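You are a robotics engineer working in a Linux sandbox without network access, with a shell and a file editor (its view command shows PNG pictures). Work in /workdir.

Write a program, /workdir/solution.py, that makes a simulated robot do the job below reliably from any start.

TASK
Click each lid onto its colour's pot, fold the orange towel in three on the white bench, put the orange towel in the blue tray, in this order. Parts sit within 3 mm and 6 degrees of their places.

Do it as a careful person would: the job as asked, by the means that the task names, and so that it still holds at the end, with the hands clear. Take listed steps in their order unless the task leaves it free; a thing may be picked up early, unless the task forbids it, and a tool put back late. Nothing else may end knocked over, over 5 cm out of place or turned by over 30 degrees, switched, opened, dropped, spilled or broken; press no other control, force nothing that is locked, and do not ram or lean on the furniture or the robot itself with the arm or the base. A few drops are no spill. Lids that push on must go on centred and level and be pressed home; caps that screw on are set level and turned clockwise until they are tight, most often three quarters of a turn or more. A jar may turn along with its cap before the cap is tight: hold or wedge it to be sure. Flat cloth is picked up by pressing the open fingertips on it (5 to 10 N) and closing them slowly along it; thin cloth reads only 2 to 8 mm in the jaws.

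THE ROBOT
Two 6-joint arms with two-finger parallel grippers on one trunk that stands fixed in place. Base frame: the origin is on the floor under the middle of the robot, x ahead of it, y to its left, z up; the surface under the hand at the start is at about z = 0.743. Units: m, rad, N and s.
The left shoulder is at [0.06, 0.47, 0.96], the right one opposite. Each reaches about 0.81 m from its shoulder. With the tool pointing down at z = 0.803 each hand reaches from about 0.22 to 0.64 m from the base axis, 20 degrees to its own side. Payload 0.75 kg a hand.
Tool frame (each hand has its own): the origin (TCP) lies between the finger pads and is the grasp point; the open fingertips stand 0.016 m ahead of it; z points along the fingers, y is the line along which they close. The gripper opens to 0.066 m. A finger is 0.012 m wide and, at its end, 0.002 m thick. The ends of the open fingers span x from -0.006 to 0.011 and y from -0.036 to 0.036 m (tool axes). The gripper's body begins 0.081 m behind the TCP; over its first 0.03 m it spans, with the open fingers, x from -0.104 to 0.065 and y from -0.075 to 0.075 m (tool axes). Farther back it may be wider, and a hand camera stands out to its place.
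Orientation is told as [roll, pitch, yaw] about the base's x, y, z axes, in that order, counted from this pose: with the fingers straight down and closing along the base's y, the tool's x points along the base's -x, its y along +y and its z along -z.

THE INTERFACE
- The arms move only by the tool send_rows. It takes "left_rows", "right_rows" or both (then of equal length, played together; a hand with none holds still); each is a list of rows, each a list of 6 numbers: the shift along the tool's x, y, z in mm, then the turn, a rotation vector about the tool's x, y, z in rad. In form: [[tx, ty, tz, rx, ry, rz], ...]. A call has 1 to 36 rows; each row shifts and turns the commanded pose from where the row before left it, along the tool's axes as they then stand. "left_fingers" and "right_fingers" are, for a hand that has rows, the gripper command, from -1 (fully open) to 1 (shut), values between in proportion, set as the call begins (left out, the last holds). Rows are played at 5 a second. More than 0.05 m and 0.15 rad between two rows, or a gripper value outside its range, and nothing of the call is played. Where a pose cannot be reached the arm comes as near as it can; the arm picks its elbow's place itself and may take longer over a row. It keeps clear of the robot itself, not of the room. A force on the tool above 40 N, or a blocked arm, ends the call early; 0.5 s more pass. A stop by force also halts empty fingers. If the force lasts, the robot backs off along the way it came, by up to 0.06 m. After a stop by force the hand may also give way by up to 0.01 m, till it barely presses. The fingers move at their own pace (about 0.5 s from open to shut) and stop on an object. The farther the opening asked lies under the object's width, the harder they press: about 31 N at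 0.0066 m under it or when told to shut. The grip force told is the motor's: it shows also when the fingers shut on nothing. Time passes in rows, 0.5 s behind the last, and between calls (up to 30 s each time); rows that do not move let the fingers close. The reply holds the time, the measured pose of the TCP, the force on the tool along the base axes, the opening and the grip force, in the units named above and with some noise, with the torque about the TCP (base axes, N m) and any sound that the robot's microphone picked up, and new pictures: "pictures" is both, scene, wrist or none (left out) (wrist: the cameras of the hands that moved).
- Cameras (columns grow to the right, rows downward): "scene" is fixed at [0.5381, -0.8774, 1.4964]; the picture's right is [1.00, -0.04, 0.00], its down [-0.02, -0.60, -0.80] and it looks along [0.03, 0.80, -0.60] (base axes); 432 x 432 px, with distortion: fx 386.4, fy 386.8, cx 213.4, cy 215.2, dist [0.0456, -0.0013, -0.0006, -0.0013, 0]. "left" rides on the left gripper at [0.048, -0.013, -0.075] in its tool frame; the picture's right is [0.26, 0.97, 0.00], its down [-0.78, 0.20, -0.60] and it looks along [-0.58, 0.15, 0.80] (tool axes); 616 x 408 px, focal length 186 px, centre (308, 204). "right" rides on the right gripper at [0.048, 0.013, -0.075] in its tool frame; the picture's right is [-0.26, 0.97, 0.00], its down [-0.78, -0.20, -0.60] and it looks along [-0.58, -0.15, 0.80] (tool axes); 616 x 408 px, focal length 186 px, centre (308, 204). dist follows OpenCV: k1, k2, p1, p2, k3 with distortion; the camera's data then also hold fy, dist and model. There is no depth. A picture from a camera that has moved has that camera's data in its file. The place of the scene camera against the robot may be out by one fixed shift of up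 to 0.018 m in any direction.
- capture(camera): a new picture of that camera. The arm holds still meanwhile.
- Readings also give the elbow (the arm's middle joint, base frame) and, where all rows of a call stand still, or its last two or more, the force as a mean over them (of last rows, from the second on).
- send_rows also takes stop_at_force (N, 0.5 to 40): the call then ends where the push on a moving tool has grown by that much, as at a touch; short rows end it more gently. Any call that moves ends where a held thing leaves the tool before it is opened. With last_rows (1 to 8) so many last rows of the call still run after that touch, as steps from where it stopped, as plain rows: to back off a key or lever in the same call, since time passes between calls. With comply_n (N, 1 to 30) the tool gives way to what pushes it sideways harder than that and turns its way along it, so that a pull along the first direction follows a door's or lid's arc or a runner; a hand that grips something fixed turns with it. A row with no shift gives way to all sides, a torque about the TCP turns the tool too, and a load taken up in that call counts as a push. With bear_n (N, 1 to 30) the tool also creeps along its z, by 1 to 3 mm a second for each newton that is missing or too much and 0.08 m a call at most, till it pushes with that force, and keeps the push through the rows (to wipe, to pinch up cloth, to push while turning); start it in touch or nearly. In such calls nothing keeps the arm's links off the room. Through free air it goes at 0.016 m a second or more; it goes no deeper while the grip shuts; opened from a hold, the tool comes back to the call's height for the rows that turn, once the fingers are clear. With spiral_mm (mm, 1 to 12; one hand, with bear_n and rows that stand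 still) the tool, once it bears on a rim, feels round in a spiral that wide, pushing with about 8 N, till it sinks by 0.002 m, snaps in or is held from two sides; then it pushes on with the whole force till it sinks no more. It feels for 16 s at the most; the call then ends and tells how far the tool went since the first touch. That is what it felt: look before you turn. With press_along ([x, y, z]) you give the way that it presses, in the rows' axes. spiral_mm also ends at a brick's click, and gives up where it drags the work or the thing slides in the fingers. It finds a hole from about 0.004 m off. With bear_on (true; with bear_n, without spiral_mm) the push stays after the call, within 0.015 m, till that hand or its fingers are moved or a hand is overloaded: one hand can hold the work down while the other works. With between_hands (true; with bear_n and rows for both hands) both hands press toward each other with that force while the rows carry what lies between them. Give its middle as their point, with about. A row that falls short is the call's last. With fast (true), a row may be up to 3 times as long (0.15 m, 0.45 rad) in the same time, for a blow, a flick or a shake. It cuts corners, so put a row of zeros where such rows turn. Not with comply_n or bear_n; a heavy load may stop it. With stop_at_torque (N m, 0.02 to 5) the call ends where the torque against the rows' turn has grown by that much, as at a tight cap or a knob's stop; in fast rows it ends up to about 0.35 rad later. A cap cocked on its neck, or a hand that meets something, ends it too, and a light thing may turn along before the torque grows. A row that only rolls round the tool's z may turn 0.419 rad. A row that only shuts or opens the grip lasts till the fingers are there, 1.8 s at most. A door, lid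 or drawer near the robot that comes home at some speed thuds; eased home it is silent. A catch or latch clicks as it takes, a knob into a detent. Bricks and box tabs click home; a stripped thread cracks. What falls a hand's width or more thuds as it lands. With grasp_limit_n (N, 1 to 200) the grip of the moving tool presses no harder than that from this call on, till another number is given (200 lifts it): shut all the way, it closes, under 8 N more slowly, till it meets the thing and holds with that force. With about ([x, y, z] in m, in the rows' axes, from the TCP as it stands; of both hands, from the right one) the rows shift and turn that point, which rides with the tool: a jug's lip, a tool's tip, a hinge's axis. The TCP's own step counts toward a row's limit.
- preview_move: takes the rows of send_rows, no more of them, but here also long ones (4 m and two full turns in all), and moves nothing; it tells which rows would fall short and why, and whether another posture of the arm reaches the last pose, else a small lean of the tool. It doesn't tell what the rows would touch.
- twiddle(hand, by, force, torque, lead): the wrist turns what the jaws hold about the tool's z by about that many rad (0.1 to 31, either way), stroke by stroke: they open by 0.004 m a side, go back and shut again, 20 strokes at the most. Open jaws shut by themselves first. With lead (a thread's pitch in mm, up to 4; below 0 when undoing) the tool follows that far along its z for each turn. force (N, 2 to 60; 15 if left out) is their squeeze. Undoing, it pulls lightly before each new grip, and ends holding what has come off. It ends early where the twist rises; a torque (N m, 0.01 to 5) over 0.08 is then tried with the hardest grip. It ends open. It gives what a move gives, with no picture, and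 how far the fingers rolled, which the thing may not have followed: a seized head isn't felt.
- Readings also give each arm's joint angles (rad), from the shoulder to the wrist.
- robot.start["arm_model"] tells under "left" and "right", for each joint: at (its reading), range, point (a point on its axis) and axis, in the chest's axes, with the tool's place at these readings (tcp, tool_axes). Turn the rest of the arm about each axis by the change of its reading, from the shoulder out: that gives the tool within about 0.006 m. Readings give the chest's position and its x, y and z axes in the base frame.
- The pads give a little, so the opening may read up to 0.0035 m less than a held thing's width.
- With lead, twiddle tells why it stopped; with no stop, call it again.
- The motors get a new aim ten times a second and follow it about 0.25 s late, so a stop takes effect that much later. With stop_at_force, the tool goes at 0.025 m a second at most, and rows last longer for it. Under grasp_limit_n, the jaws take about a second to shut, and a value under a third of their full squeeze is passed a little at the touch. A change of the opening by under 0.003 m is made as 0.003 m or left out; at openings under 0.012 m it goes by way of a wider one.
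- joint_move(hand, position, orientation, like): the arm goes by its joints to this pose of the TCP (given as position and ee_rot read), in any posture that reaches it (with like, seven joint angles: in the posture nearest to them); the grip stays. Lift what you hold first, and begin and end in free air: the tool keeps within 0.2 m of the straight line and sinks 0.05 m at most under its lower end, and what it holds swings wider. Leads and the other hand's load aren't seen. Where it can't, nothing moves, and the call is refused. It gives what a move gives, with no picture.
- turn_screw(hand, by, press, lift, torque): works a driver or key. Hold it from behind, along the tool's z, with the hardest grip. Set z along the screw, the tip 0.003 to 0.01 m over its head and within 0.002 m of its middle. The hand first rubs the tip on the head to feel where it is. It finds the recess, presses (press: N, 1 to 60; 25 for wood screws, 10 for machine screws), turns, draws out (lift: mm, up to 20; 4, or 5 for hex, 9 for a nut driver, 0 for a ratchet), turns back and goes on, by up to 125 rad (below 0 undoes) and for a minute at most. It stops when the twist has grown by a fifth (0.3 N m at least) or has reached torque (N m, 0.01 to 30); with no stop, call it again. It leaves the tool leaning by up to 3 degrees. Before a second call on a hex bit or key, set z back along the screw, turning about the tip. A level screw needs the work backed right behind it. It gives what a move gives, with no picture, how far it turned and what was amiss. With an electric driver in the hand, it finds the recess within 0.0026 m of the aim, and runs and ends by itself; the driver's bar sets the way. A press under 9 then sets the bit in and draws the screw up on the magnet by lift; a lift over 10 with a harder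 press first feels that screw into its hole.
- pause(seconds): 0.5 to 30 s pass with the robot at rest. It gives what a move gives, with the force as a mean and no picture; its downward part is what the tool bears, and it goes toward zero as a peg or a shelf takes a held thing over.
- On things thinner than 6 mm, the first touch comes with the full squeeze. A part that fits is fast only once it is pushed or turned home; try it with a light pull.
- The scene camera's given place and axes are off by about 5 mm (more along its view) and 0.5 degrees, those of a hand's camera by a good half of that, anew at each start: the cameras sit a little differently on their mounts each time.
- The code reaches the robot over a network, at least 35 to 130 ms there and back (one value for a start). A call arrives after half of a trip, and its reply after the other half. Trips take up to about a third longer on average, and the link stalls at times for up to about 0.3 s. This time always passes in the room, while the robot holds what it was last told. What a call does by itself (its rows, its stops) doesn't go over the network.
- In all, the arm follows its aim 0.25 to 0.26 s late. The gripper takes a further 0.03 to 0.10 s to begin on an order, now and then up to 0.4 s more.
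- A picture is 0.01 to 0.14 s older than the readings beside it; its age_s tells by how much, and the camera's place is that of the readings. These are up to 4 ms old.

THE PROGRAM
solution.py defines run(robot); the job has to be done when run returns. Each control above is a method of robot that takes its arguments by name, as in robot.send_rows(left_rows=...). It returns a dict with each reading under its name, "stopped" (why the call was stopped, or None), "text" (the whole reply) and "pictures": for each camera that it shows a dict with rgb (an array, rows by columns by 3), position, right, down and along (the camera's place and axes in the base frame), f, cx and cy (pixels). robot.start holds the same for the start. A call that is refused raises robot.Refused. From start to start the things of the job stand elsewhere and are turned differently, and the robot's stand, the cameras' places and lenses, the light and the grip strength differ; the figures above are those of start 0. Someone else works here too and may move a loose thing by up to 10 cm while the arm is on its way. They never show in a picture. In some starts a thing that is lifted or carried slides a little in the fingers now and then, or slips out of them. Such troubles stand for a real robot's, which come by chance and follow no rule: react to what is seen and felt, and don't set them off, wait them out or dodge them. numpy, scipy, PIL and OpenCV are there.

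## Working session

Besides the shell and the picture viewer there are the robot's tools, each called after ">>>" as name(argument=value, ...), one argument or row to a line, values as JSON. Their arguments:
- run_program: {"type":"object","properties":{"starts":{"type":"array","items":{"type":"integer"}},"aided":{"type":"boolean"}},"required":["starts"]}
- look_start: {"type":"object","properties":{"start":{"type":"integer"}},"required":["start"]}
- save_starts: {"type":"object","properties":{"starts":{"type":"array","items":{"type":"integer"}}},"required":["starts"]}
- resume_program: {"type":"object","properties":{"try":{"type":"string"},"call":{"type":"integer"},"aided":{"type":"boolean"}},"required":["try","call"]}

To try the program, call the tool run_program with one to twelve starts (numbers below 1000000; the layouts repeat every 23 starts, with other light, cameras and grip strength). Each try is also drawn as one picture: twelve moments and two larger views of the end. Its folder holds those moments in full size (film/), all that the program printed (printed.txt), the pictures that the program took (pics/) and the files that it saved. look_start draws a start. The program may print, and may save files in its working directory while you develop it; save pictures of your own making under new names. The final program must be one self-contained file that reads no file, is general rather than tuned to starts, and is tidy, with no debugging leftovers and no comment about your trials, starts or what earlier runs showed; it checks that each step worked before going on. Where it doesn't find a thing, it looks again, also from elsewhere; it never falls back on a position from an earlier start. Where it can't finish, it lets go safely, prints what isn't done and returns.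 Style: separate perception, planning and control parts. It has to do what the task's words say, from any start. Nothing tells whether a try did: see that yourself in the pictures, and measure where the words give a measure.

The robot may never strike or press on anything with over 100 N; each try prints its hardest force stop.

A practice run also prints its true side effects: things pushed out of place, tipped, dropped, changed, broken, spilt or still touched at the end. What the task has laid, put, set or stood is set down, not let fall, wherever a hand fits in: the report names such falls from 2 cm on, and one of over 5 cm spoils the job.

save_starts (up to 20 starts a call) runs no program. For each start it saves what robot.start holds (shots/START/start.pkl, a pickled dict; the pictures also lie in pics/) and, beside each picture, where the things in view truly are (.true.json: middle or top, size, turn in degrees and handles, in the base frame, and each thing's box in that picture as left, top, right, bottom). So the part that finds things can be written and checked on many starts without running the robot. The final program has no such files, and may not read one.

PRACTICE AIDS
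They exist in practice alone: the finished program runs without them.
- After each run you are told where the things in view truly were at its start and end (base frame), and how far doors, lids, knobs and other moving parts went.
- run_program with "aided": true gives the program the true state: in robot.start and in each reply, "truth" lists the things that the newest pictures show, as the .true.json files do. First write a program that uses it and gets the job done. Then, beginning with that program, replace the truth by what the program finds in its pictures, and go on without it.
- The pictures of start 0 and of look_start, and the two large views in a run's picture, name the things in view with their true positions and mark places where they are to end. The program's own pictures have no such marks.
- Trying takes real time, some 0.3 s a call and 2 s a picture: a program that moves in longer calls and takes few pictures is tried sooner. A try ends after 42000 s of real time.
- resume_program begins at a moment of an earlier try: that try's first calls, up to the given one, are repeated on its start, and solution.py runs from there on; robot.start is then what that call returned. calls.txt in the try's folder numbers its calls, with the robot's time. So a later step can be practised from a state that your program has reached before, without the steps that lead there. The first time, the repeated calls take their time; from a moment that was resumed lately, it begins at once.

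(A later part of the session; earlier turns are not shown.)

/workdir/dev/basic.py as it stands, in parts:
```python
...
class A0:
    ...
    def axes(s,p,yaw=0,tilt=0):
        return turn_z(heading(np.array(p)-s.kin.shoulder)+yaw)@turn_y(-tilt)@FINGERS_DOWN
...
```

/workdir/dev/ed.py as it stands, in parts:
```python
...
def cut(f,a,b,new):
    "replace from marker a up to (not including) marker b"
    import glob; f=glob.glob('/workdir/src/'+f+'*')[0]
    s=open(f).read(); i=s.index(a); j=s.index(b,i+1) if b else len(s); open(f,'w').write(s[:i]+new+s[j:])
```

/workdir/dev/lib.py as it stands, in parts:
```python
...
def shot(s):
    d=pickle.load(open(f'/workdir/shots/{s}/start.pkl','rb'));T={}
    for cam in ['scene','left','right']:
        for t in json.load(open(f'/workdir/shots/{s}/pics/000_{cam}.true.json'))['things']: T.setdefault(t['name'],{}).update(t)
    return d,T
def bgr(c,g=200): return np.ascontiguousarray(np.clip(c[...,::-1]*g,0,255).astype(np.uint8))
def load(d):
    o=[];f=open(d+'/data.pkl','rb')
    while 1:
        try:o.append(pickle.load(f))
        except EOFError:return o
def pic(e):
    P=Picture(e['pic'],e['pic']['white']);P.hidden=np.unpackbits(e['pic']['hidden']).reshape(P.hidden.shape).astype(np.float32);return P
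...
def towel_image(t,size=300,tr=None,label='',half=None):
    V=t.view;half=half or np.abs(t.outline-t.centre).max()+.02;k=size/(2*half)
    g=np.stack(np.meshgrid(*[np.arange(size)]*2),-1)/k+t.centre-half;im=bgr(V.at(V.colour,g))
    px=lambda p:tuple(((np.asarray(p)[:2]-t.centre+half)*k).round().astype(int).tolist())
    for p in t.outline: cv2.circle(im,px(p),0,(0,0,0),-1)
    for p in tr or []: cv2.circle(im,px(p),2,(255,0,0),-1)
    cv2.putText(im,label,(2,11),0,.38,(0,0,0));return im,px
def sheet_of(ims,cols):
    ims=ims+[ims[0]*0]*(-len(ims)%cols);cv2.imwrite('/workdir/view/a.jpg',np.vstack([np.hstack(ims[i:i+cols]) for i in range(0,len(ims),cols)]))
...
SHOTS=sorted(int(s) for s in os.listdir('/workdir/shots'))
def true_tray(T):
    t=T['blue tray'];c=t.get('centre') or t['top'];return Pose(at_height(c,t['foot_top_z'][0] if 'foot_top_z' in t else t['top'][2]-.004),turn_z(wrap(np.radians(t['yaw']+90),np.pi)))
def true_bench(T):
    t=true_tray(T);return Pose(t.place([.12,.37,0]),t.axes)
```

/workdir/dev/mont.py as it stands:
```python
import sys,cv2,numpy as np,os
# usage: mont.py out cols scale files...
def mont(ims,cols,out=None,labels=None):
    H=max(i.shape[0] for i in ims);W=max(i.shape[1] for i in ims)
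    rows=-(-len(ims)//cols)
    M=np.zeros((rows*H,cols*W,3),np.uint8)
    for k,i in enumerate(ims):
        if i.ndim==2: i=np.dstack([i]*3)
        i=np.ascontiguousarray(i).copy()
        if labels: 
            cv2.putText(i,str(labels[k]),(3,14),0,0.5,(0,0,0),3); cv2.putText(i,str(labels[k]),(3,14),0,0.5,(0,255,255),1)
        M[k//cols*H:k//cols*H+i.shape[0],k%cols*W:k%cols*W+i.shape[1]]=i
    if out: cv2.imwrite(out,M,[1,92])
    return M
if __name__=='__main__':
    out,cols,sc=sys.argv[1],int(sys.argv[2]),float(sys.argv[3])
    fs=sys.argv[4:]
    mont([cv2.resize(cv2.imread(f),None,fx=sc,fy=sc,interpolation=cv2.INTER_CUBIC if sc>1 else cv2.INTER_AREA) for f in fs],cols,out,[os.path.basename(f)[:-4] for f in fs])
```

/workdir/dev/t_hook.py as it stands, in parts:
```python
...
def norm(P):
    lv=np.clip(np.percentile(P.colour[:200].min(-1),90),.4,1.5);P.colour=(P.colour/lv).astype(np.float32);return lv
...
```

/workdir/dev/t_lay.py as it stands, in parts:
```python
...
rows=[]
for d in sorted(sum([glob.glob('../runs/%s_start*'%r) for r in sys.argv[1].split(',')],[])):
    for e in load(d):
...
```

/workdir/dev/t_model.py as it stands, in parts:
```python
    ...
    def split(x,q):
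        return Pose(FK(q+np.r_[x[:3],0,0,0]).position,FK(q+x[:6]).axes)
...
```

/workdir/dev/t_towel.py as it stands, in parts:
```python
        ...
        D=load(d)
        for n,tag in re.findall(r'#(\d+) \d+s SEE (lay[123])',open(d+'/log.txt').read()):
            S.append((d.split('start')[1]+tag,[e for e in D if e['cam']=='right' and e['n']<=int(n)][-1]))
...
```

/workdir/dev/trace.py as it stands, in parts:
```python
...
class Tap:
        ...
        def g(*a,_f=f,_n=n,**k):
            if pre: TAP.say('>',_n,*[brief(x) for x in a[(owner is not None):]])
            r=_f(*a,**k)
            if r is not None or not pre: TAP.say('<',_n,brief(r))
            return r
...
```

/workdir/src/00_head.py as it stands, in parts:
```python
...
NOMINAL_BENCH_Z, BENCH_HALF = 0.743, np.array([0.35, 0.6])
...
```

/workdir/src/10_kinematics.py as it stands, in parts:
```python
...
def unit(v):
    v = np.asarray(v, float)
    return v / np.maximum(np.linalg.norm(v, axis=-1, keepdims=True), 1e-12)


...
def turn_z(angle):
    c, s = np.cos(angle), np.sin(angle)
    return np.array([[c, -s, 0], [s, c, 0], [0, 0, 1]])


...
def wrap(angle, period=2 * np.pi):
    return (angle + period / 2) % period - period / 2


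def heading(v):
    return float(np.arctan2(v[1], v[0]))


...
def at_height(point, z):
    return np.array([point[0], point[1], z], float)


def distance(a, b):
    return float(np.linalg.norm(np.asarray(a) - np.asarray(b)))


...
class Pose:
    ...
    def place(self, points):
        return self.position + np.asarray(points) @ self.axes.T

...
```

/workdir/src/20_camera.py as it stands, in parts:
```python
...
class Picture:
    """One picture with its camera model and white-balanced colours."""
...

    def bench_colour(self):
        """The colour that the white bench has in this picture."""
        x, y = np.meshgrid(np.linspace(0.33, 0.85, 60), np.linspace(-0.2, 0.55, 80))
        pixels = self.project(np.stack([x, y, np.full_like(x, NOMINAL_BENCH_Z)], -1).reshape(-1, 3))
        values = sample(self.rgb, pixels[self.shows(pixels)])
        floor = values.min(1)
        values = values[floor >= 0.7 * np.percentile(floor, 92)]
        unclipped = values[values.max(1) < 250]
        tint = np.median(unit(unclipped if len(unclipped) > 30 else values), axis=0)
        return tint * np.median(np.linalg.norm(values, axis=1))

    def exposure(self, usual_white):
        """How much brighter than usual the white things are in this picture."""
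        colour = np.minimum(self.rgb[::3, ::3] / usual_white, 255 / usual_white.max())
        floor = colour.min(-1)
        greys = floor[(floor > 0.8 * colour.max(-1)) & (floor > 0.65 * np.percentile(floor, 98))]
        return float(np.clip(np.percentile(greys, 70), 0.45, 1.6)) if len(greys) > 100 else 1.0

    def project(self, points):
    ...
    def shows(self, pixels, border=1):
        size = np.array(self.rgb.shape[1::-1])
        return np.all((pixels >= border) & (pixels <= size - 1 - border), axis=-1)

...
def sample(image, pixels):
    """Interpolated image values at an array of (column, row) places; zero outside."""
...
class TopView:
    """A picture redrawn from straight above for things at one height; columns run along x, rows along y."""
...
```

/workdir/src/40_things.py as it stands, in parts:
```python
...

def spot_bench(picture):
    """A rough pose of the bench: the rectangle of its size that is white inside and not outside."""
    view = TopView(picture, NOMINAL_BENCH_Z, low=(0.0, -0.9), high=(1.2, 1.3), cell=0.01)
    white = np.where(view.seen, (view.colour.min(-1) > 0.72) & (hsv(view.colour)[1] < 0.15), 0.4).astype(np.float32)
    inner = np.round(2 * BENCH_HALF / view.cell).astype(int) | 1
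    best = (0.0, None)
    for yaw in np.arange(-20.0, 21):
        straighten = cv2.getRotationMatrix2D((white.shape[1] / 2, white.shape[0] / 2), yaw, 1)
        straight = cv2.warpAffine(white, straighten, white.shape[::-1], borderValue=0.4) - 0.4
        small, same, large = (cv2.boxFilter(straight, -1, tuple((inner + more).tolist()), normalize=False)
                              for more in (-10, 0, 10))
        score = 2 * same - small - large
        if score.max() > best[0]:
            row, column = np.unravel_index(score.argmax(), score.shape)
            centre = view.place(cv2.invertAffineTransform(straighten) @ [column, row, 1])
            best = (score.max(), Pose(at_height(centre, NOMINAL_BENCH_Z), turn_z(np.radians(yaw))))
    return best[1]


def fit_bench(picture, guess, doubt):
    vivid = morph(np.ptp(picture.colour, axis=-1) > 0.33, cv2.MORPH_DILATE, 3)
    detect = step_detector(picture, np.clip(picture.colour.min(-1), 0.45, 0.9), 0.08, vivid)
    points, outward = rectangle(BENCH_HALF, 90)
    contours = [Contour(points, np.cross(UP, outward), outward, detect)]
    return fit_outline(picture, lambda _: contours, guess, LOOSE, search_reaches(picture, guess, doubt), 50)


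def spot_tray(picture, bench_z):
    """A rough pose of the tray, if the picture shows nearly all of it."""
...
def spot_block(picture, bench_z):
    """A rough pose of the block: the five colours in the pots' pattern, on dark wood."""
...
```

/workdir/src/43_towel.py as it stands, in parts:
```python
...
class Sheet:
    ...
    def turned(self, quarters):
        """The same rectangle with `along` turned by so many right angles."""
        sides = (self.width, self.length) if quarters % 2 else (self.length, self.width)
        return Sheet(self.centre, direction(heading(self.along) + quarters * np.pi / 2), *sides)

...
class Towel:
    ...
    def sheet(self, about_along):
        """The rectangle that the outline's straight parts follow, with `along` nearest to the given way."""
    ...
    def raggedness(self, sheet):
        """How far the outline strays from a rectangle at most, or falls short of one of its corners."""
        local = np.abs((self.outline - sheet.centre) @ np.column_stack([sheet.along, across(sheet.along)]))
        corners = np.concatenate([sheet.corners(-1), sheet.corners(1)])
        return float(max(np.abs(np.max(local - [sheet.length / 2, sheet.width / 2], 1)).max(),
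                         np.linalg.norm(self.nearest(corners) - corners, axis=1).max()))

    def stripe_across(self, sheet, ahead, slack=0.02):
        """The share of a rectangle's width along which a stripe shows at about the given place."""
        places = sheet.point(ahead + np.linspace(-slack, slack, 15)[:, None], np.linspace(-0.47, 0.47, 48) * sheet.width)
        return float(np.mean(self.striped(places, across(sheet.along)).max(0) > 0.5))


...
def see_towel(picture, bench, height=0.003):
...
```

View /workdir/view/a.jpg

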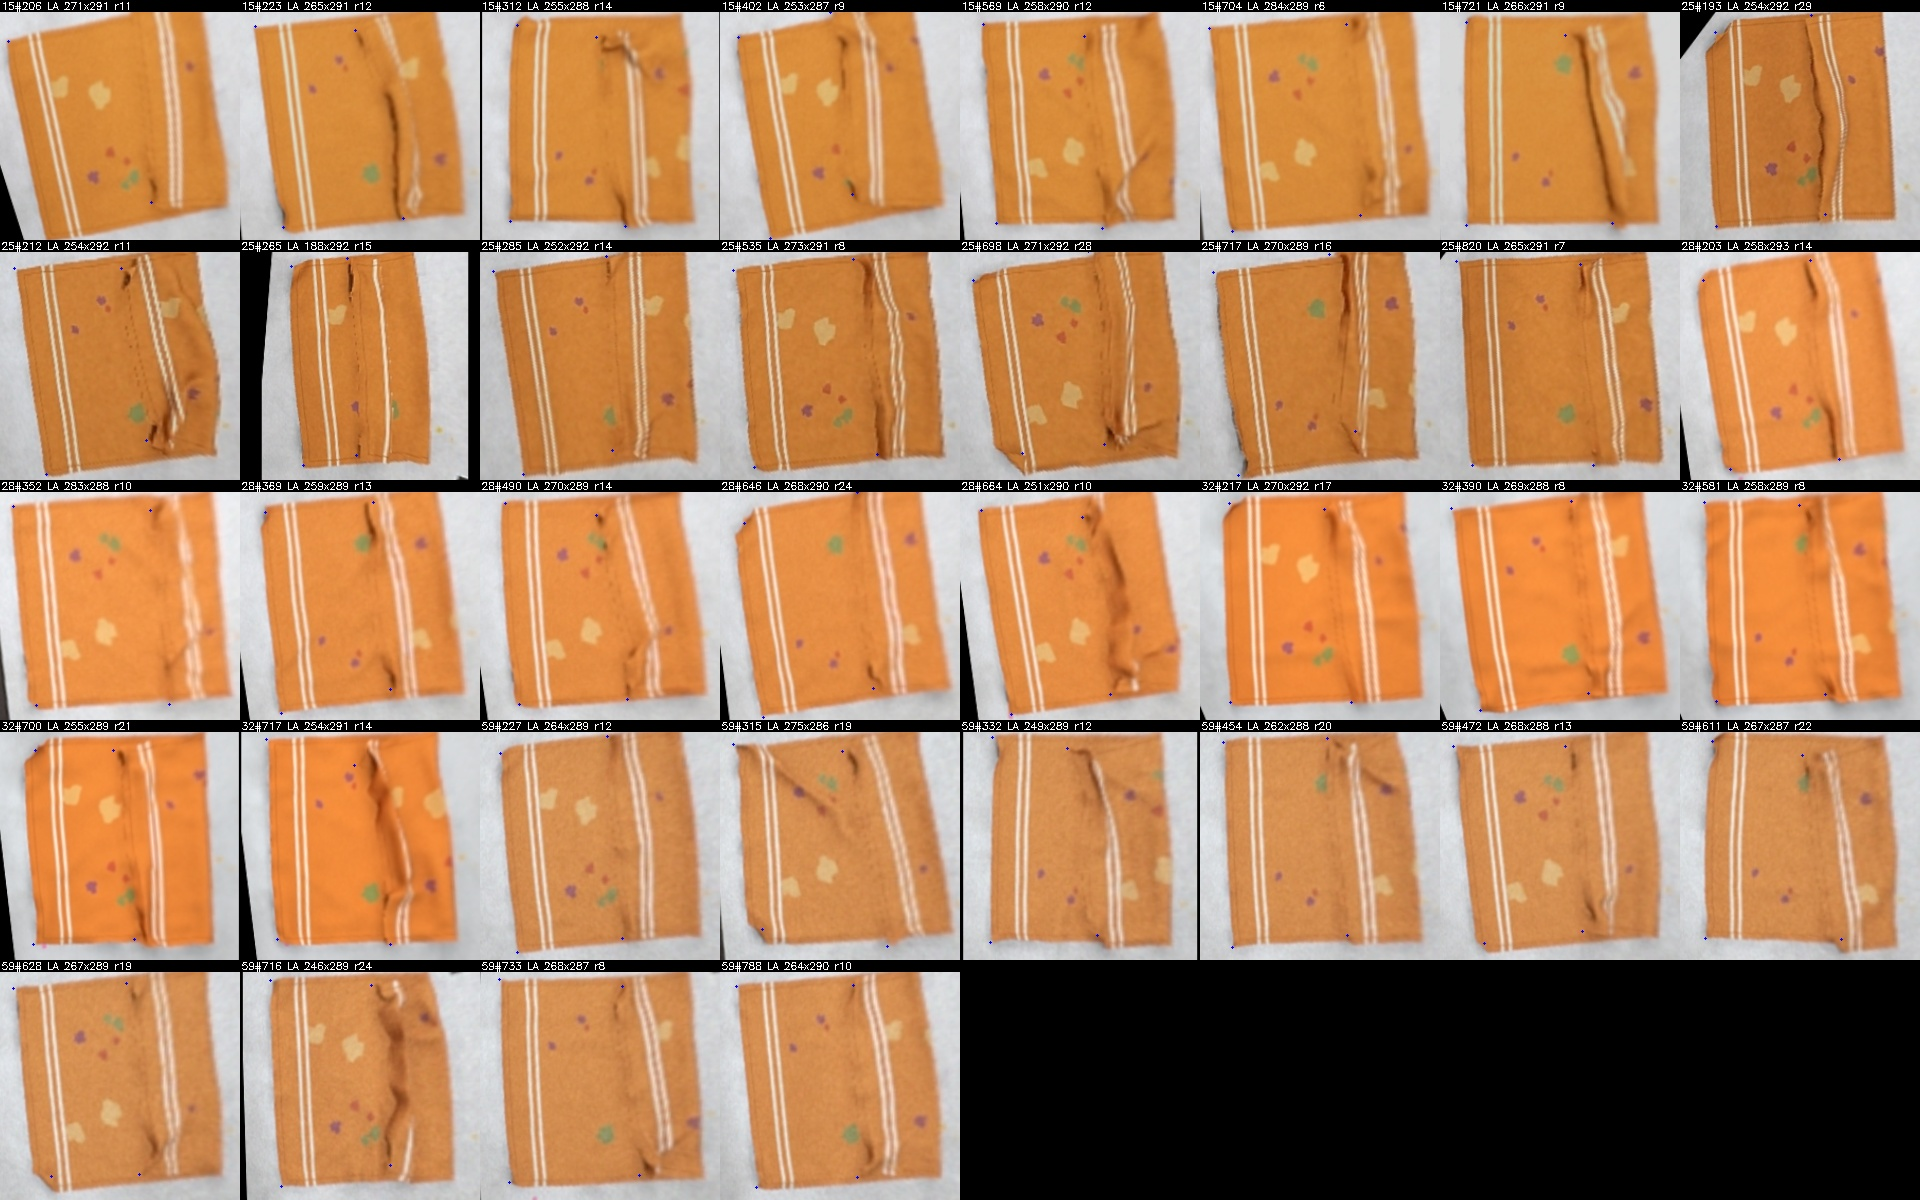

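```bash
cd /workdir && grep -H "STOPPED" runs/01[5-9]_*/log.txt runs/020_*/log.txt | sed 's/runs\///; s/\/log.txt//' | cut -c1-150 | awk '{k=$0; sub(/^[^ ]* [^ ]* /,"",k); gsub(/[0-9.]+/,"N",k); c[k]++; e[k]=e[k] " " $1} END{for(k in c) print c[k], k, substr(e[k],1,500)}'; grep -h "TEXT" runs/01[6-9]_*/log.txt runs/020_*/log.txt | sed 's/^[^ ]* [^ ]* //; s/[0-9.]\+/N/g' | cut -c1-140 | sort | uniq -c | sort -rn | head -20; cd dev; python - <<'E'
from lib import *
import collections
c=collections.defaultdict(list)
for s in SHOTS:
    d,T=shot(s);b=true_bench(T);c[(s%23,round(b.position[0],2),round(b.position[1],2),round(np.degrees(heading(b.axes[:,0]))))].append(s)
B=np.array([[*true_bench(shot(s)[1]).position[:2],np.degrees(heading(true_bench(shot(s)[1]).axes[:,0]))] for s in SHOTS])
print(len(B),np.percentile(B,[0,3,5,25,50,75,90,95,100],axis=0).round(2).T)
print([(k,v) for k,v in c.items() if k[2]>.17 or k[2]<-.02])
E
```

```text
2 STOPPED stopped in row N (right hand): the held thing left the tool; the commanded pose is now the measured one  018_start9:#235 020_start45:#255
1 STOPPED stopped in row N (right hand): the force on the tool passed its limit at N N (the readings are from after the stop); th  018_start12:#226
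2 STOPPED stopped in row N (right hand): the arm was blocked (arm near the robot's body); the commanded pose is now the measured   018_start21:#262 018_start21:#297
4 STOPPED stopped in row N (right hand): the arm was blocked (arm near the robot's body); the commanded pose is now the measured o  018_start0:#204 018_start0:#238 018_start2:#198 018_start2:#219
4 STOPPED stopped in row N (left hand): the force on the tool passed its limit at N N (the readings are from after the stop); the   016_start7:#230 019_start12:#88 019_start12:#92 019_start12:#93
8 STOPPED stopped in row N (left hand): the force on the tool passed its limit at N N (the readings are from after the stop); the  017_start30:#187 018_start10:#265 018_start19:#141 018_start21:#221 020_start46:#488 020_start46:#489 020_start46:#490 020_start46:#491
1 STOPPED stopped in row N (left hand): the held thing left the tool; the commanded pose is now the measured one  017_start27:#92
    251 TEXT left hand out of reach, approached as far as the arm can: row N (row N: the arm would meet the robot's body; short by N m and N rad)
    244 TEXT heard: snap
     60 TEXT left hand out of reach, approached as far as the arm can: row N (row N: joint N at its end (N is at the shoulder); short by N m and N r
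     15 TEXT right hand out of reach, approached as far as the arm can: row N (row N: the arm would meet the robot's body; short by N m and N rad)
      2 TEXT left hand out of reach, approached as far as the arm can: row N (row N: the arm can't take that pose from this posture; short by N m an
      2 TEXT heard: pop
      1 TEXT right hand out of reach, approached as far as the arm can: row N (row N: the arm can't take that pose from this posture; short by N m a
      1 TEXT heard: thud
143 [[  0.5    0.55   0.55   0.57   0.58   0.6    0.6    0.62   0.66]
 [ -0.49  -0.03  -0.03   0.01   0.05   0.08   0.13   0.27   0.37]
 [-51.    -7.    -7.    -6.    -4.    -1.     1.     2.     2.  ]]
[((9, np.float64(0.57), np.float64(-0.03), -6), [9, 101, 124, 147, 170, 193, 216]), ((22, np.float64(0.55), np.float64(0.37), 2), [22, 137, 160, 183, 206]), ((12, np.float64(0.59), np.float64(0.29), -5), [35]), ((22, np.float64(0.6), np.float64(0.32), 2), [114]), ((6, np.float64(0.5), np.float64(-0.49), -51), [121, 144, 167, 190]), ((0, np.float64(0.57), np.float64(0.31), 1), [161])]
```

```bash
cd /workdir/dev && cat ed.py && python - <<'E'
from ed import *
cut('20','    def bench_colour(self):','    def exposure(','''    def bench_colour(self):
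        """The colour that the white bench has in this picture: that of its palest parts."""
        values = self.rgb[::3, ::3].reshape(-1, 3)
        values = values[values.min(1) >= 0.78 * np.percentile(values.min(1), 98)]
        unclipped = values[values.max(1) < 250]
        tint = np.median(unit(unclipped if len(unclipped) > 30 else values), axis=0)
        return tint * np.median(np.linalg.norm(values, axis=1))

''')
E
cat > t_white.py <<'E'
from lib import *
out=[]
for s in SHOTS:
    d,T=shot(s);b=true_bench(T)
    for cam in('scene','left','right'):
        P=Picture(d['pictures'][cam])
        x,y=np.meshgrid(np.linspace(-.25,.3,60),np.linspace(-.56,.5,80));px=P.project(b.place(np.stack([x,y,0*x],-1).reshape(-1,3)));v=sample(P.rgb,px[P.shows(px)])
        if len(v)<50: print(s,cam,'no bench');continue
        v=v[v.min(1)>=.7*np.percentile(v.min(1),92)];u=v[v.max(1)<250];w=np.median(unit(u if len(u)>30 else v),0)*np.median(np.linalg.norm(v,axis=1))
        r=P.white/w;out.append((np.ptp(r)/r.mean(),r.mean(),s,cam))
for cam in('scene','left','right'):
    A=np.array([o[:2] for o in out if o[3]==cam]);print(cam,np.percentile(A,[0,5,50,95,100],axis=0).T)
print([(round(float(o[0]),3),round(float(o[1]),2),*o[2:]) for o in sorted(out)[-12:]])
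E
python t_white.py
```

```text
def sub(f,a,b,n=1):
    f='/workdir/src/'+f if not f.startswith('/') else f
    import glob; f=glob.glob(f+'*')[0]
    s=open(f).read(); assert s.count(a)>=1 and (n==0 or s.count(a)==n),(f,a[:60],s.count(a)); open(f,'w').write(s.replace(a,b))
def cut(f,a,b,new):
    "replace from marker a up to (not including) marker b"
    import glob; f=glob.glob('/workdir/src/'+f+'*')[0]
    s=open(f).read(); i=s.index(a); j=s.index(b,i+1) if b else len(s); open(f,'w').write(s[:i]+new+s[j:])
scene [[0.001 0.004 0.008 0.021 0.119]
 [0.995 1.019 1.05  1.081 1.109]]
left [[0.002 0.004 0.009 0.036 0.3  ]
 [1.002 1.023 1.092 1.173 4.414]]
right [[0.001 0.002 0.006 0.019 0.11 ]
 [0.941 0.973 1.007 1.05  1.089]]
[(0.039, 1.05, 136, 'right'), (0.042, 1.18, 123, 'left'), (0.045, 1.13, 205, 'left'), (0.065, 1.01, 35, 'right'), (0.065, 0.99, 137, 'right'), (0.075, 4.41, 167, 'left'), (0.11, 1.02, 21, 'right'), (0.111, 1.04, 10, 'left'), (0.119, 1.02, 215, 'scene'), (0.124, 3.37, 190, 'left'), (0.195, 3.82, 144, 'left'), (0.3, 2.61, 121, 'left')]
```

```bash
cd /workdir/dev && python - <<'E'
from lib import *
ims=[]
for s,cam in((21,'right'),(10,'left'),(215,'scene'),(35,'right'),(137,'right'),(46,'scene')):
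    d,T=shot(s);P=Picture(d['pictures'][cam]);print(s,cam,P.white,(P.rgb.max(-1)>=250).mean())
    ims.append(np.vstack([cv2.resize(i,(300,220)) for i in(bgr(P.rgb,1),bgr(P.colour))]))
sheet_of(ims,6)
E
```

```text
21 right [260.528 248.929 221.179] 0.28180306213394446
10 left [257.633 233.191 210.932] 0.25391122358034124
215 scene [251.047 239.734 227.772] 0.17325745884773663
35 right [250.467 254.987 249.997] 0.1807200152788388
137 right [258.804 246.254 242.158] 0.2614193404634581
46 scene [183.759 171.401 149.754] 0.0
```

View /workdir/view/a.jpg

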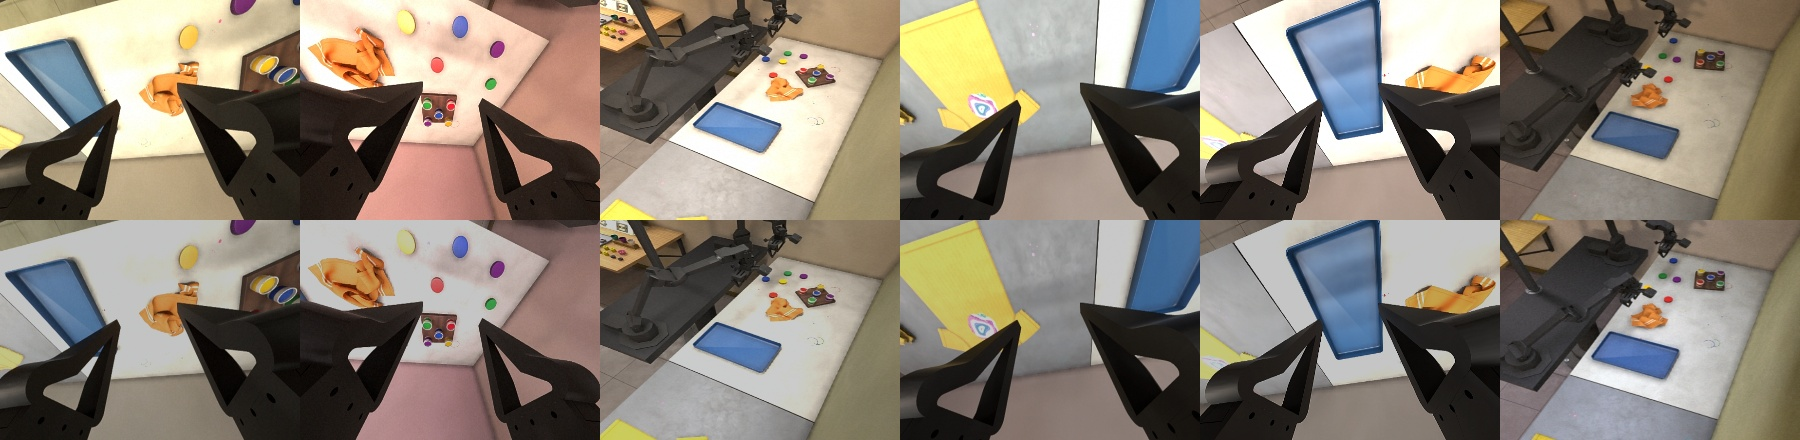

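```bash
cd /workdir/dev && python - <<'E'
from ed import *
cut('20','    def bench_colour(self):','    def exposure(','''    def bench_colour(self):
        """The colour that the white bench has in this picture: that of its palest parts."""
        values = self.rgb[::3, ::3].reshape(-1, 3)
        palest, unclipped = (part[part.min(1) >= 0.75 * np.percentile(part.min(1), 97)]
                             for part in (values, values[values.max(1) < 250]))
        return np.median(unit(unclipped), axis=0) * np.median(np.linalg.norm(palest, axis=1))

''')
cut('40','def spot_bench(','def fit_bench(','''def spot_bench(picture):
    """A rough pose of the bench: the rectangle of its size that is paler than what lies beyond each of its edges."""
    view = TopView(picture, NOMINAL_BENCH_Z, low=(-0.7, -1.3), high=(1.9, 1.3), cell=0.01)
    paleness = np.where(view.seen, np.clip(view.colour.min(-1), 0.4, 1.2), np.nan).astype(np.float32)
    halves = np.round(BENCH_HALF / view.cell).astype(int)
    best = (0.0, None)
    for yaw in np.arange(-75.0, 76):
        straighten = cv2.getRotationMatrix2D((len(paleness) / 2,) * 2, yaw, 1)
        straight = cv2.warpAffine(paleness, straighten, paleness.shape, borderValue=np.nan)
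        score = 0.0
        for (axis, half, length), side in itertools.product(zip((1, 0), halves, 2 * halves[::-1]), (-1, 1)):
            fall = np.nan_to_num(np.roll(straight, 2 * side, axis) - np.roll(straight, -2 * side, axis))
            fall = np.clip(fall, -0.1, 0.1) + 0.2 * fall
            score = score + np.roll(ndimage.uniform_filter1d(fall, length, 1 - axis), -side * half, axis)
        if score.max() > best[0]:
            row, column = np.unravel_index(score.argmax(), score.shape)
            centre = view.place(cv2.invertAffineTransform(straighten) @ [column, row, 1])
            best = (score.max(), Pose(at_height(centre, NOMINAL_BENCH_Z), turn_z(np.radians(yaw))))
    return best[1]


''')
E
python t_white.py | tail -1; cat > t_start.py <<'E'
"start-up perception on all shots, scene camera"
from lib import *
import time
E=[];t0=time.time()
for s in SHOTS:
    d,T=shot(s);b=true_bench(T);P=Picture(d['pictures']['scene']);g=spot_bench(P);f=fit_bench(P,g,.04)
    er=lambda g,b,per=np.pi:[distance(g.position[:2],b.position[:2]),abs(np.degrees(wrap(heading(g.axes[:,0])-heading(b.axes[:,0]),per)))] if g else [9,9]
    t=spot_tray(P,b.position[2]);k=spot_block(P,b.position[2]);K=T['paint pot block'];K=Pose(np.array(K['centre']),turn_z(np.radians(K['yaw'])))
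    E.append(er(g,b)+er(f,b)+er(t,true_tray(T))+er(k,K,np.pi/2))
    if max(E[-1][::2])>.045: print(s,np.array(E[-1]))
print(np.percentile(E,[50,90,97],axis=0),(time.time()-t0)/len(E))
E
python t_start.py
```

```text
[(0.049, 1.0, 123, 'scene'), (0.065, 0.99, 137, 'right'), (0.067, 0.8, 35, 'right'), (0.074, 4.36, 167, 'left'), (0.082, 1.03, 21, 'scene'), (0.084, 0.98, 179, 'scene'), (0.087, 0.99, 9, 'scene'), (0.109, 0.98, 215, 'scene'), (0.124, 3.33, 190, 'left'), (0.147, 1.0, 10, 'left'), (0.195, 3.81, 144, 'left'), (0.297, 2.59, 121, 'left')]
0 [0.03  1.    0.012 0.33  0.014 1.    0.059 0.   ]
11 [ 0.028  0.     0.017  0.487  0.019  0.13   0.294 37.   ]
104 [0.005 1.    0.016 0.507 0.013 0.544 0.113 2.   ]
110 [0.026 1.    0.019 0.131 0.016 0.523 0.045 1.   ]
121 [0.028 0.    0.01  0.023 9.    9.    0.022 2.   ]
127 [0.014 0.    0.01  0.084 0.009 0.194 0.114 3.   ]
128 [0.076 0.    0.02  0.005 0.024 0.009 0.036 0.   ]
144 [0.008 0.    0.005 0.126 9.    9.    0.01  2.   ]
152 [0.057 1.    0.036 0.37  0.036 0.61  0.097 2.   ]
167 [0.018 0.    0.018 0.029 9.    9.    0.021 2.   ]
168 [0.03  0.    0.011 0.412 0.028 0.29  0.063 1.   ]
169 [ 0.016  1.     0.003  0.481  0.014  0.568  0.291 40.   ]
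176 [0.035 1.    0.024 0.334 0.035 0.29  0.066 2.   ]
190 [0.042 0.    0.023 0.059 9.    9.    0.046 2.   ]
196 [0.007 0.    0.006 0.008 0.011 0.236 9.    9.   ]
197 [0.056 0.    0.019 0.023 0.02  0.289 0.027 0.   ]
[[0.02  0.    0.015 0.238 0.016 0.289 0.021 1.   ]
 [0.034 1.    0.022 0.603 0.026 1.    0.043 2.   ]
 [0.042 1.    0.028 0.821 0.036 1.787 0.109 3.   ]] 0.7595455996640079
```

```bash
cd /workdir
for s in 32 53 64 45 68; do echo == $s; grep -E "PLAN|PINCH|LETGO|STOPPED|out of reach|carry" runs/020_start$s/log.txt | head -9 | cut -c1-170; done; cat dev/t_plan.py dev/t_ideal.py dev/t_job.py
```

```text
== 32
#169 219s PLAN hem 1 False [[0.423, -0.182], [0.58, -0.067]] 0.22
#175 237s PINCH True [('r', 0.0059, 6)]
#176 240s LETGO [('r', 0.0063, 24, [7.0, 14.0, -4.0])]
#179 244s < carry True
#183 252s SEE shift {'PINCH_WIDTH': 0.062, 'PINCH_INSET': 0.005, 'RELEASE_WIDTH': 0.04, 'RELEASE_HEIGHT': 0.02, 'SWEEP': 0.02, 'CONE': 0.0, 'touch': [(6, 15, -0.1)], 'hel
#184 254s PLAN hem 2 True [[0.33, -0.03], [0.457, 0.131]] 0.216
#191 273s PINCH True [('r', 0.0023, 0), ('l', 0.004, 0)]
#193 283s LETGO [('r', 0.0023, 20, [-8.0, -4.0, 3.0]), ('l', 0.004, 21, [-10.0, 5.0, 3.0])]
#196 287s < carry True
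== 53
#188 258s PLAN hem 1 False [[0.522, -0.146], [0.662, -0.034]] 0.18
#194 276s PINCH True [('r', 0.0039, 24)]
#195 279s LETGO [('r', 0.0039, 26, [-4.0, -9.0, 1.0])]
#198 283s < carry True
#202 293s SEE shift {'PINCH_WIDTH': 0.062, 'PINCH_INSET': 0.005, 'RELEASE_WIDTH': 0.04, 'RELEASE_HEIGHT': 0.02, 'SWEEP': 0.04, 'CONE': 0.0, 'touch': [(9, 13, 0.0)], 'held
#203 294s PLAN hem 1 True [[0.361, -0.038], [0.581, 0.06]] 0.25
#209 313s PINCH True [('r', 0.0034, 0), ('l', 0.0021, 30)]
#211 324s LETGO [('r', 0.0018, 21, [-10.0, -5.0, 2.0]), ('l', 0.0021, 23, [-12.0, 8.0, 3.0])]
#214 328s < carry True
== 64
#163 204s PLAN hem 1 False [[0.458, -0.134], [0.605, -0.009]] 0.216
#169 226s PINCH True [('r', 0.0023, 18)]
#170 228s LETGO [('r', 0.0023, 27, [-4.0, -10.0, 2.0])]
#173 232s < carry True
#177 240s SEE shift {'PINCH_WIDTH': 0.062, 'PINCH_INSET': 0.01, 'RELEASE_WIDTH': 0.04, 'RELEASE_HEIGHT': 0.02, 'SWEEP': 0.02, 'CONE': 0.0, 'touch': [(4, 13, -0.1)], 'held
#178 241s PLAN hem 1 True [[0.263, 0.007], [0.474, 0.103]] 0.25
#185 261s PINCH True [('r', 0.0018, 6), ('l', 0.0021, 0)]
#187 271s LETGO [('r', 0.0017, 23, [-9.0, -5.0, 2.0]), ('l', 0.002, 22, [-10.0, 6.0, 2.0])]
#190 275s < carry True
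== 45
#160 200s PLAN hem 1 False [[0.446, 0.203], [0.582, 0.306]] 0.216
#167 217s PINCH True [('l', 0.0016, 0)]
#168 220s LETGO [('l', 0.0016, 26, [4.0, -4.0, -5.0])]
#171 224s < carry True
#175 230s SEE shift {'PINCH_WIDTH': 0.062, 'PINCH_INSET': 0.01, 'RELEASE_WIDTH': 0.04, 'RELEASE_HEIGHT': 0.02, 'SWEEP': 0.04, 'CONE': 1.0, 'touch': [(4, 16, -0.2)], 'held
#176 231s PLAN hem 2 True [[0.497, 0.323], [0.332, 0.396]] 0.176
#183 251s PINCH True [('r', 0.002, 24), ('l', 0.0016, 0)]
#185 261s LETGO [('r', 0.002, 48, [-7.0, -11.0, 3.0]), ('l', 0.0016, 45, [2.0, -0.0, 2.0])]
#188 265s < carry True
== 68
#173 210s PLAN hem 1 False [[0.446, 0.2], [0.582, 0.304]] 0.216
#180 227s PINCH True [('l', 0.0013, 0)]
#181 230s LETGO [('l', 0.0013, 23, [4.0, -4.0, -4.0])]
#184 234s < carry True
#188 240s SEE shift {'PINCH_WIDTH': 0.054, 'PINCH_INSET': 0.005, 'RELEASE_WIDTH': 0.04, 'RELEASE_HEIGHT': 0.02, 'SWEEP': 0.02, 'CONE': 1.0, 'touch': [(3, 18, -0.4)], 'hel
#189 242s PLAN hem 1 True [[0.348, 0.161], [0.472, 0.381]] 0.25
#196 263s PINCH True [('r', 0.0019, 30), ('l', 0.0019, 0)]
#198 272s LETGO [('r', 0.0018, 51, [-2.0, -4.0, 3.0]), ('l', 0.0019, 43, [1.0, -0.0, 2.0])]
#201 276s < carry True
from lib import *
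import time
class A:
    def __init__(s,n,d): s.name=n;s.kinematics=Kinematics(1 if n=='left' else -1,d['arm_model'][n],d['chest position'])
def world(s):
    d,T=shot(s%23);S=Survey();tr=T['blue tray'];z=tr['foot_top_z'][0];S.assume('height',[z],[.001]);yaw=np.radians(tr['yaw']+90)
    S.assume('tray',tr['centre'][:2]+[yaw],[1]*3);b=T['paint pot block'];S.assume('block',b['centre'][:2]+[np.radians(b['yaw'])],[1]*3)
    c=T['white bench']['top'][:2] if 'white bench' in T else list(S.pose('tray').place([.12,.37,0])[:2]);S.assume('bench',c+[yaw],[1]*3)
    return S,[A('right',d),A('left',d)]
tl=lambda m:' '.join(a.name[0]+str([round(np.degrees(np.arccos(min(1,-p.axes[2,2])))) for p in P]).replace(' ','') for a,P in m.paths.items())
if __name__=='__main__':
  ims=[]
  for name,e in pickle.load(open('towels.pkl','rb'))[:16]:
    S,arms=world(int(name));t0=time.time();t=see_towel(pic(e),S.pose('bench'));h=t.hem();site=plan_site(S,[a.kinematics.shoulder for a in arms])
    P=lambda pulls:plan_pulls(S,dict(zip(arms,pulls)))
    c,m=cheapest(P(laying_pulls(h,site,k)) for k in(1,-1));c0,m0=P(laying_pulls(site.hem(),site,-1))
    sh=site.centre+.5*(t.centre-h.holds.mean(0))-t.centre;h2=copy.copy(h);h2.holds=h.holds+sh;c2,m2=cheapest(P(laying_pulls(h2,site,k)) for k in(1,-1))
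    f=Sheet(site.point(.04,0),site.along,.127,.29);cs,ms=cheapest(plan_pulls(S,{a:stowing_pull(f,en,S.pose('tray'),se)}) for a in arms for en in(-1,1) for se in(-1,1))
    print(int(name)%23,site.centre,'span %.2f heap %.1f shifted %.1f ideal %.1f stow %.1f'%(h.span,c,c2,c0,cs),*([tl(m0),tl(ms)] if name in('10','22','12') else []),'%.1fs'%(time.time()-t0))
from t_job import *
for s in map(int,sys.argv[1:]):
    J=job(s);S=J.survey;site=J.site(TOWEL_LENGTH*2/3,TOWEL_WIDTH);b=S.pose('bench');ru=BENCH_HALF[0]+b.local(at_height(site.centre,0))[0]-site.length/2+OVERHANG
    h=Hold(site.point(-site.length/2+PINCH_INSET,np.array([.125,-.125])),np.array([site.along]*2),.25,.344,True)
    print(s,'site',site.centre,'run',round(ru,3),end=' ')
    for sag in SAGS[:2]:
        c,m=cheapest(J.plan(laying_pulls(h,site,ru,k,sag,1)) for k in(1,-1));print('%.1f'%c,end=' ')
        if c>1:
            print(tl(m))
            for a,P in m.paths.items(): print('  ',a.name[0],np.round([a.kinematics.effort(p) for p in P],1),np.round([clearance(S,p.place(HAND_OUTLINE))*1000 for p in P]))
        else: break
    print()
"dry run of the spreading decisions on saved states"
from t_plan import *
from t_hem import states,old
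import types,collections
def job(s):
    S,arms=world(s);J=TowelJob(types.SimpleNamespace(rig=types.SimpleNamespace(right=arms[0],left=arms[1]),survey=S));J.log=[]
    J.perform=lambda m:J.log.append('DO '+' '.join(a.name[0]+'%d'%np.degrees(np.arccos(min(1,-p[0].axes[2,2]))) for a,p in m.paths.items()))
    pl=J.plan_lay;pp=J.plan;J.c=[]
    def p(x): r=pp(x);J.c.append(r[0]);return r
    def f(h):
        J.c=[];r=pl(h)
        if h: J.log.append('%s %.1f'%('cone' if len(h[0].points)==1 else 'diag' if h[0].span>.3 else 'LAY' if r[2] else 'hem',min(J.c))+'/%d'%len(J.c))
        return r
    J.plan_lay=f;J.plan=p;return J
if __name__=='__main__':
  import re
  for i,(name,e,z) in enumerate(itertools.chain(old(),states(sys.argv[1:]))):
    s=int(re.match(r'\d+',name)[0])
    if i>=16 and i%(2 if s in(12,22) else 9): continue
    J=job(s);t=see_towel(pic(e),J.survey.pose('bench'));t0=time.time()
    if 'sta' not in name: J.released=t.centre
    J.spread(t);print(name,*J.log,'%.0fs'%(time.time()-t0),end=' | ',flush=True)
```

```bash
cd /workdir/dev && cat > t_seq.py <<'E'
from lib import *
import collections
c=collections.defaultdict(list)
for d in sorted(sum([glob.glob('../runs/%s_start*'%r) for r in sys.argv[1].split(',')],[])):
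    ops=[e['op'][:2]+('xy'[int(e['par'].get('CONE',0))] if e['op']=='cone' else '')+('' if e['par'].get('held',1) else '0') for e in load(d) if e['kind']=='towel']
    print(d.split('start')[1],' '.join(ops))
    if d.endswith(('45','68')): continue
    for i,o in enumerate(ops):
        if 'LA' in ops[i+1:]: c[o].append(ops[i+1:].index('LA'))
for k,v in c.items(): print(k,len(v),np.mean(v).round(1))
E
python t_seq.py 020
```

```text
15 st he LA LA fo st no sh he LA fo no cox coy di LA fo no he coy coy cox sh coy di0 he LA fo no coy cox cox sh cox he LA LA fo
21 st he LA fo st sh cox cox sh cox he he he LA0 LA coy he sh he LA LA fo st sh coy di LA fo no cox sh he he cox coy cox he cox he LA fo
25 st he LA LA fo no he LA LA fo st sh cox sh cox sh sh coy di sh cox coy he LA fo st no sh cox cox cox sh he LA LA fo coy coy coy he LA
28 st he LA fo st sh cox sh he coy he LA LA fo st no sh coy di he LA fo he coy he cox coy he he LA LA fo no he coy he he coy cox sh he
32 st sh he LA fo st no sh he cox he he he he LA fo st no sh he coy cox cox he he he LA fo no coy cox cox coy di LA LA fo no he sh he
35 
45 st sh he cox sh he LA cox cox sh sh coy di sh sh cox coy sh coy sh sh cox sh sh cox sh he sh he coy sh sh sh cox sh cox sh sh cox coy cox
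46 st he LA0 LA sh0 sh he LA0 LA0 LA0 coy coy sh he he0 sh he0 he0 sh he0 LA0 he0 cox sh cox coy he cox0 he he coy0 he cox he coy he he he0 he0 he0 cox0
53 st sh he LA fo st sh coy he coy di sh he0 he LA fo no coy sh cox sh cox he LA fo no he coy he sh he LA LA fo coy di LA LA coy he cox
59 st he LA fo st no sh he LA LA fo no coy he coy coy he LA LA fo no cox coy cox he sh he LA LA fo no cox cox he LA LA fo no he LA fo
64 st sh he he coy coy he LA LA fo no he coy cox coy he he LA LA fo st no sh he cox cox he cox sh he LA LA fo st sh coy he coy he he he
68 st sh he coy coy sh sh cox sh sh cox coy he0 sh he sh cox sh he sh sh cox sh coy sh di sh sh he0 he sh he coy0 sh cox sh he sh cox sh sh
st 21 4.7
he 63 1.6
LA 47 4.6
fo 28 6.6
no 20 5.1
sh 32 4.0
cox 35 3.7
coy 33 3.0
di 7 1.1
di0 1 1.0
LA0 2 0.0
he0 1 1.0
```

```bash
cd /workdir/dev && sed -i 's/d,T=shot(s%23);S=Survey();tr=T\[.blue tray.\];z=tr\[.foot_top_z.\]\[0\]/d,T=shot(s if s in SHOTS else s%23);S=Survey();tr=T["blue tray"];z=true_tray(T).position[2]/' t_plan.py && cat >> lib.py <<'E'
def looks(runs):
    "each towel look with its last hand picture"
    for d in sorted(sum([glob.glob('/workdir/runs/%s_start*'%r) for r in runs.split(',')],[])):
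        last=None
        for e in load(d):
            if e['kind']=='pic' and e['cam']!='scene': last=e
            if e['kind']=='towel':
                t=Pose(at_height(e['tray'],e['z']),turn_z(e['tray'][2]));b=Pose(at_height(e['bench'],e['z']),turn_z(e['bench'][2])) if 'bench' in e else Pose(t.place([.12,.37,0]),t.axes)
                yield d.split('start')[1]+'#%d'%e['n'],e,last,b
E
cat > t_stripe.py <<'E'
from lib import *
ims=[]
for name,e,p,b in looks(sys.argv[1]):
    if e['op'] in sys.argv[2:] and not name.startswith(('46','45')):
        two=e['op']!='LAY';t=see_towel(pic(p),b,.013 if two else .005);sh=t.sheet(e['u'])
        if two and sh.length>sh.width: sh=sh.turned(1)
        if two: v=[max(t.stripe_across(sh,k*(sh.length/2-.036),sl) for k in(-1,1)) for sl in(.012,.018)]
        else: v=[t.stripe_across(sh,1.5*sh.length-.372+.033,sl) for sl in(.012,.018)]
        im,px=towel_image(t,190,e['C'],'%s %.2f %.2f r%d'%(name,*v,t.raggedness(sh)*1000),.175);ims.append((v[0],im))
sheet_of([i for _,i in sorted(ims,key=lambda x:x[0])][:50],10)
E
python t_stripe.py 020 fold stow; cp ../view/a.jpg ../view/b.jpg; python t_stripe.py 020 LAY
```

```text
Traceback (most recent call last):
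  File "/workdir/dev/t_stripe.py", line 9, in <module>
    im,px=towel_image(t,190,e['C'],'%s %.2f %.2f r%d'%(name,*v,t.raggedness(sh)*1000),.175);ims.append((v[0],im))
          ~~~~~~~~~~~^^^^^^^^^^^^^^^^^^^^^^^^^^^^^^^^^^^^^^^^^^^^^^^^^^^^^^^^^^^^^^^^^^^^^^
  File "/workdir/dev/lib.py", line 37, in towel_image
    for p in tr or []: cv2.circle(im,px(p),2,(255,0,0),-1)
             ^^^^^^^^
ValueError: The truth value of an array with more than one element is ambiguous. Use a.any() or a.all()
Traceback (most recent call last):
  File "/workdir/dev/t_stripe.py", line 9, in <module>
    im,px=towel_image(t,190,e['C'],'%s %.2f %.2f r%d'%(name,*v,t.raggedness(sh)*1000),.175);ims.append((v[0],im))
          ~~~~~~~~~~~^^^^^^^^^^^^^^^^^^^^^^^^^^^^^^^^^^^^^^^^^^^^^^^^^^^^^^^^^^^^^^^^^^^^^^
  File "/workdir/dev/lib.py", line 37, in towel_image
    for p in tr or []: cv2.circle(im,px(p),2,(255,0,0),-1)
             ^^^^^^^^
ValueError: The truth value of an array with more than one element is ambiguous. Use a.any() or a.all()
```

```bash
cd /workdir/dev && sed -i "s/e\['C'\],'%s %.2f/list(e['C']),'%s %.2f/" t_stripe.py; python t_stripe.py 020 fold stow; cp ../view/a.jpg ../view/b.jpg; sed -i 's/\[:50\],10/[:30 if "LAY" in sys.argv else 50],10/' t_stripe.py; python t_stripe.py 020 LAY
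```

```text
(no output)
```

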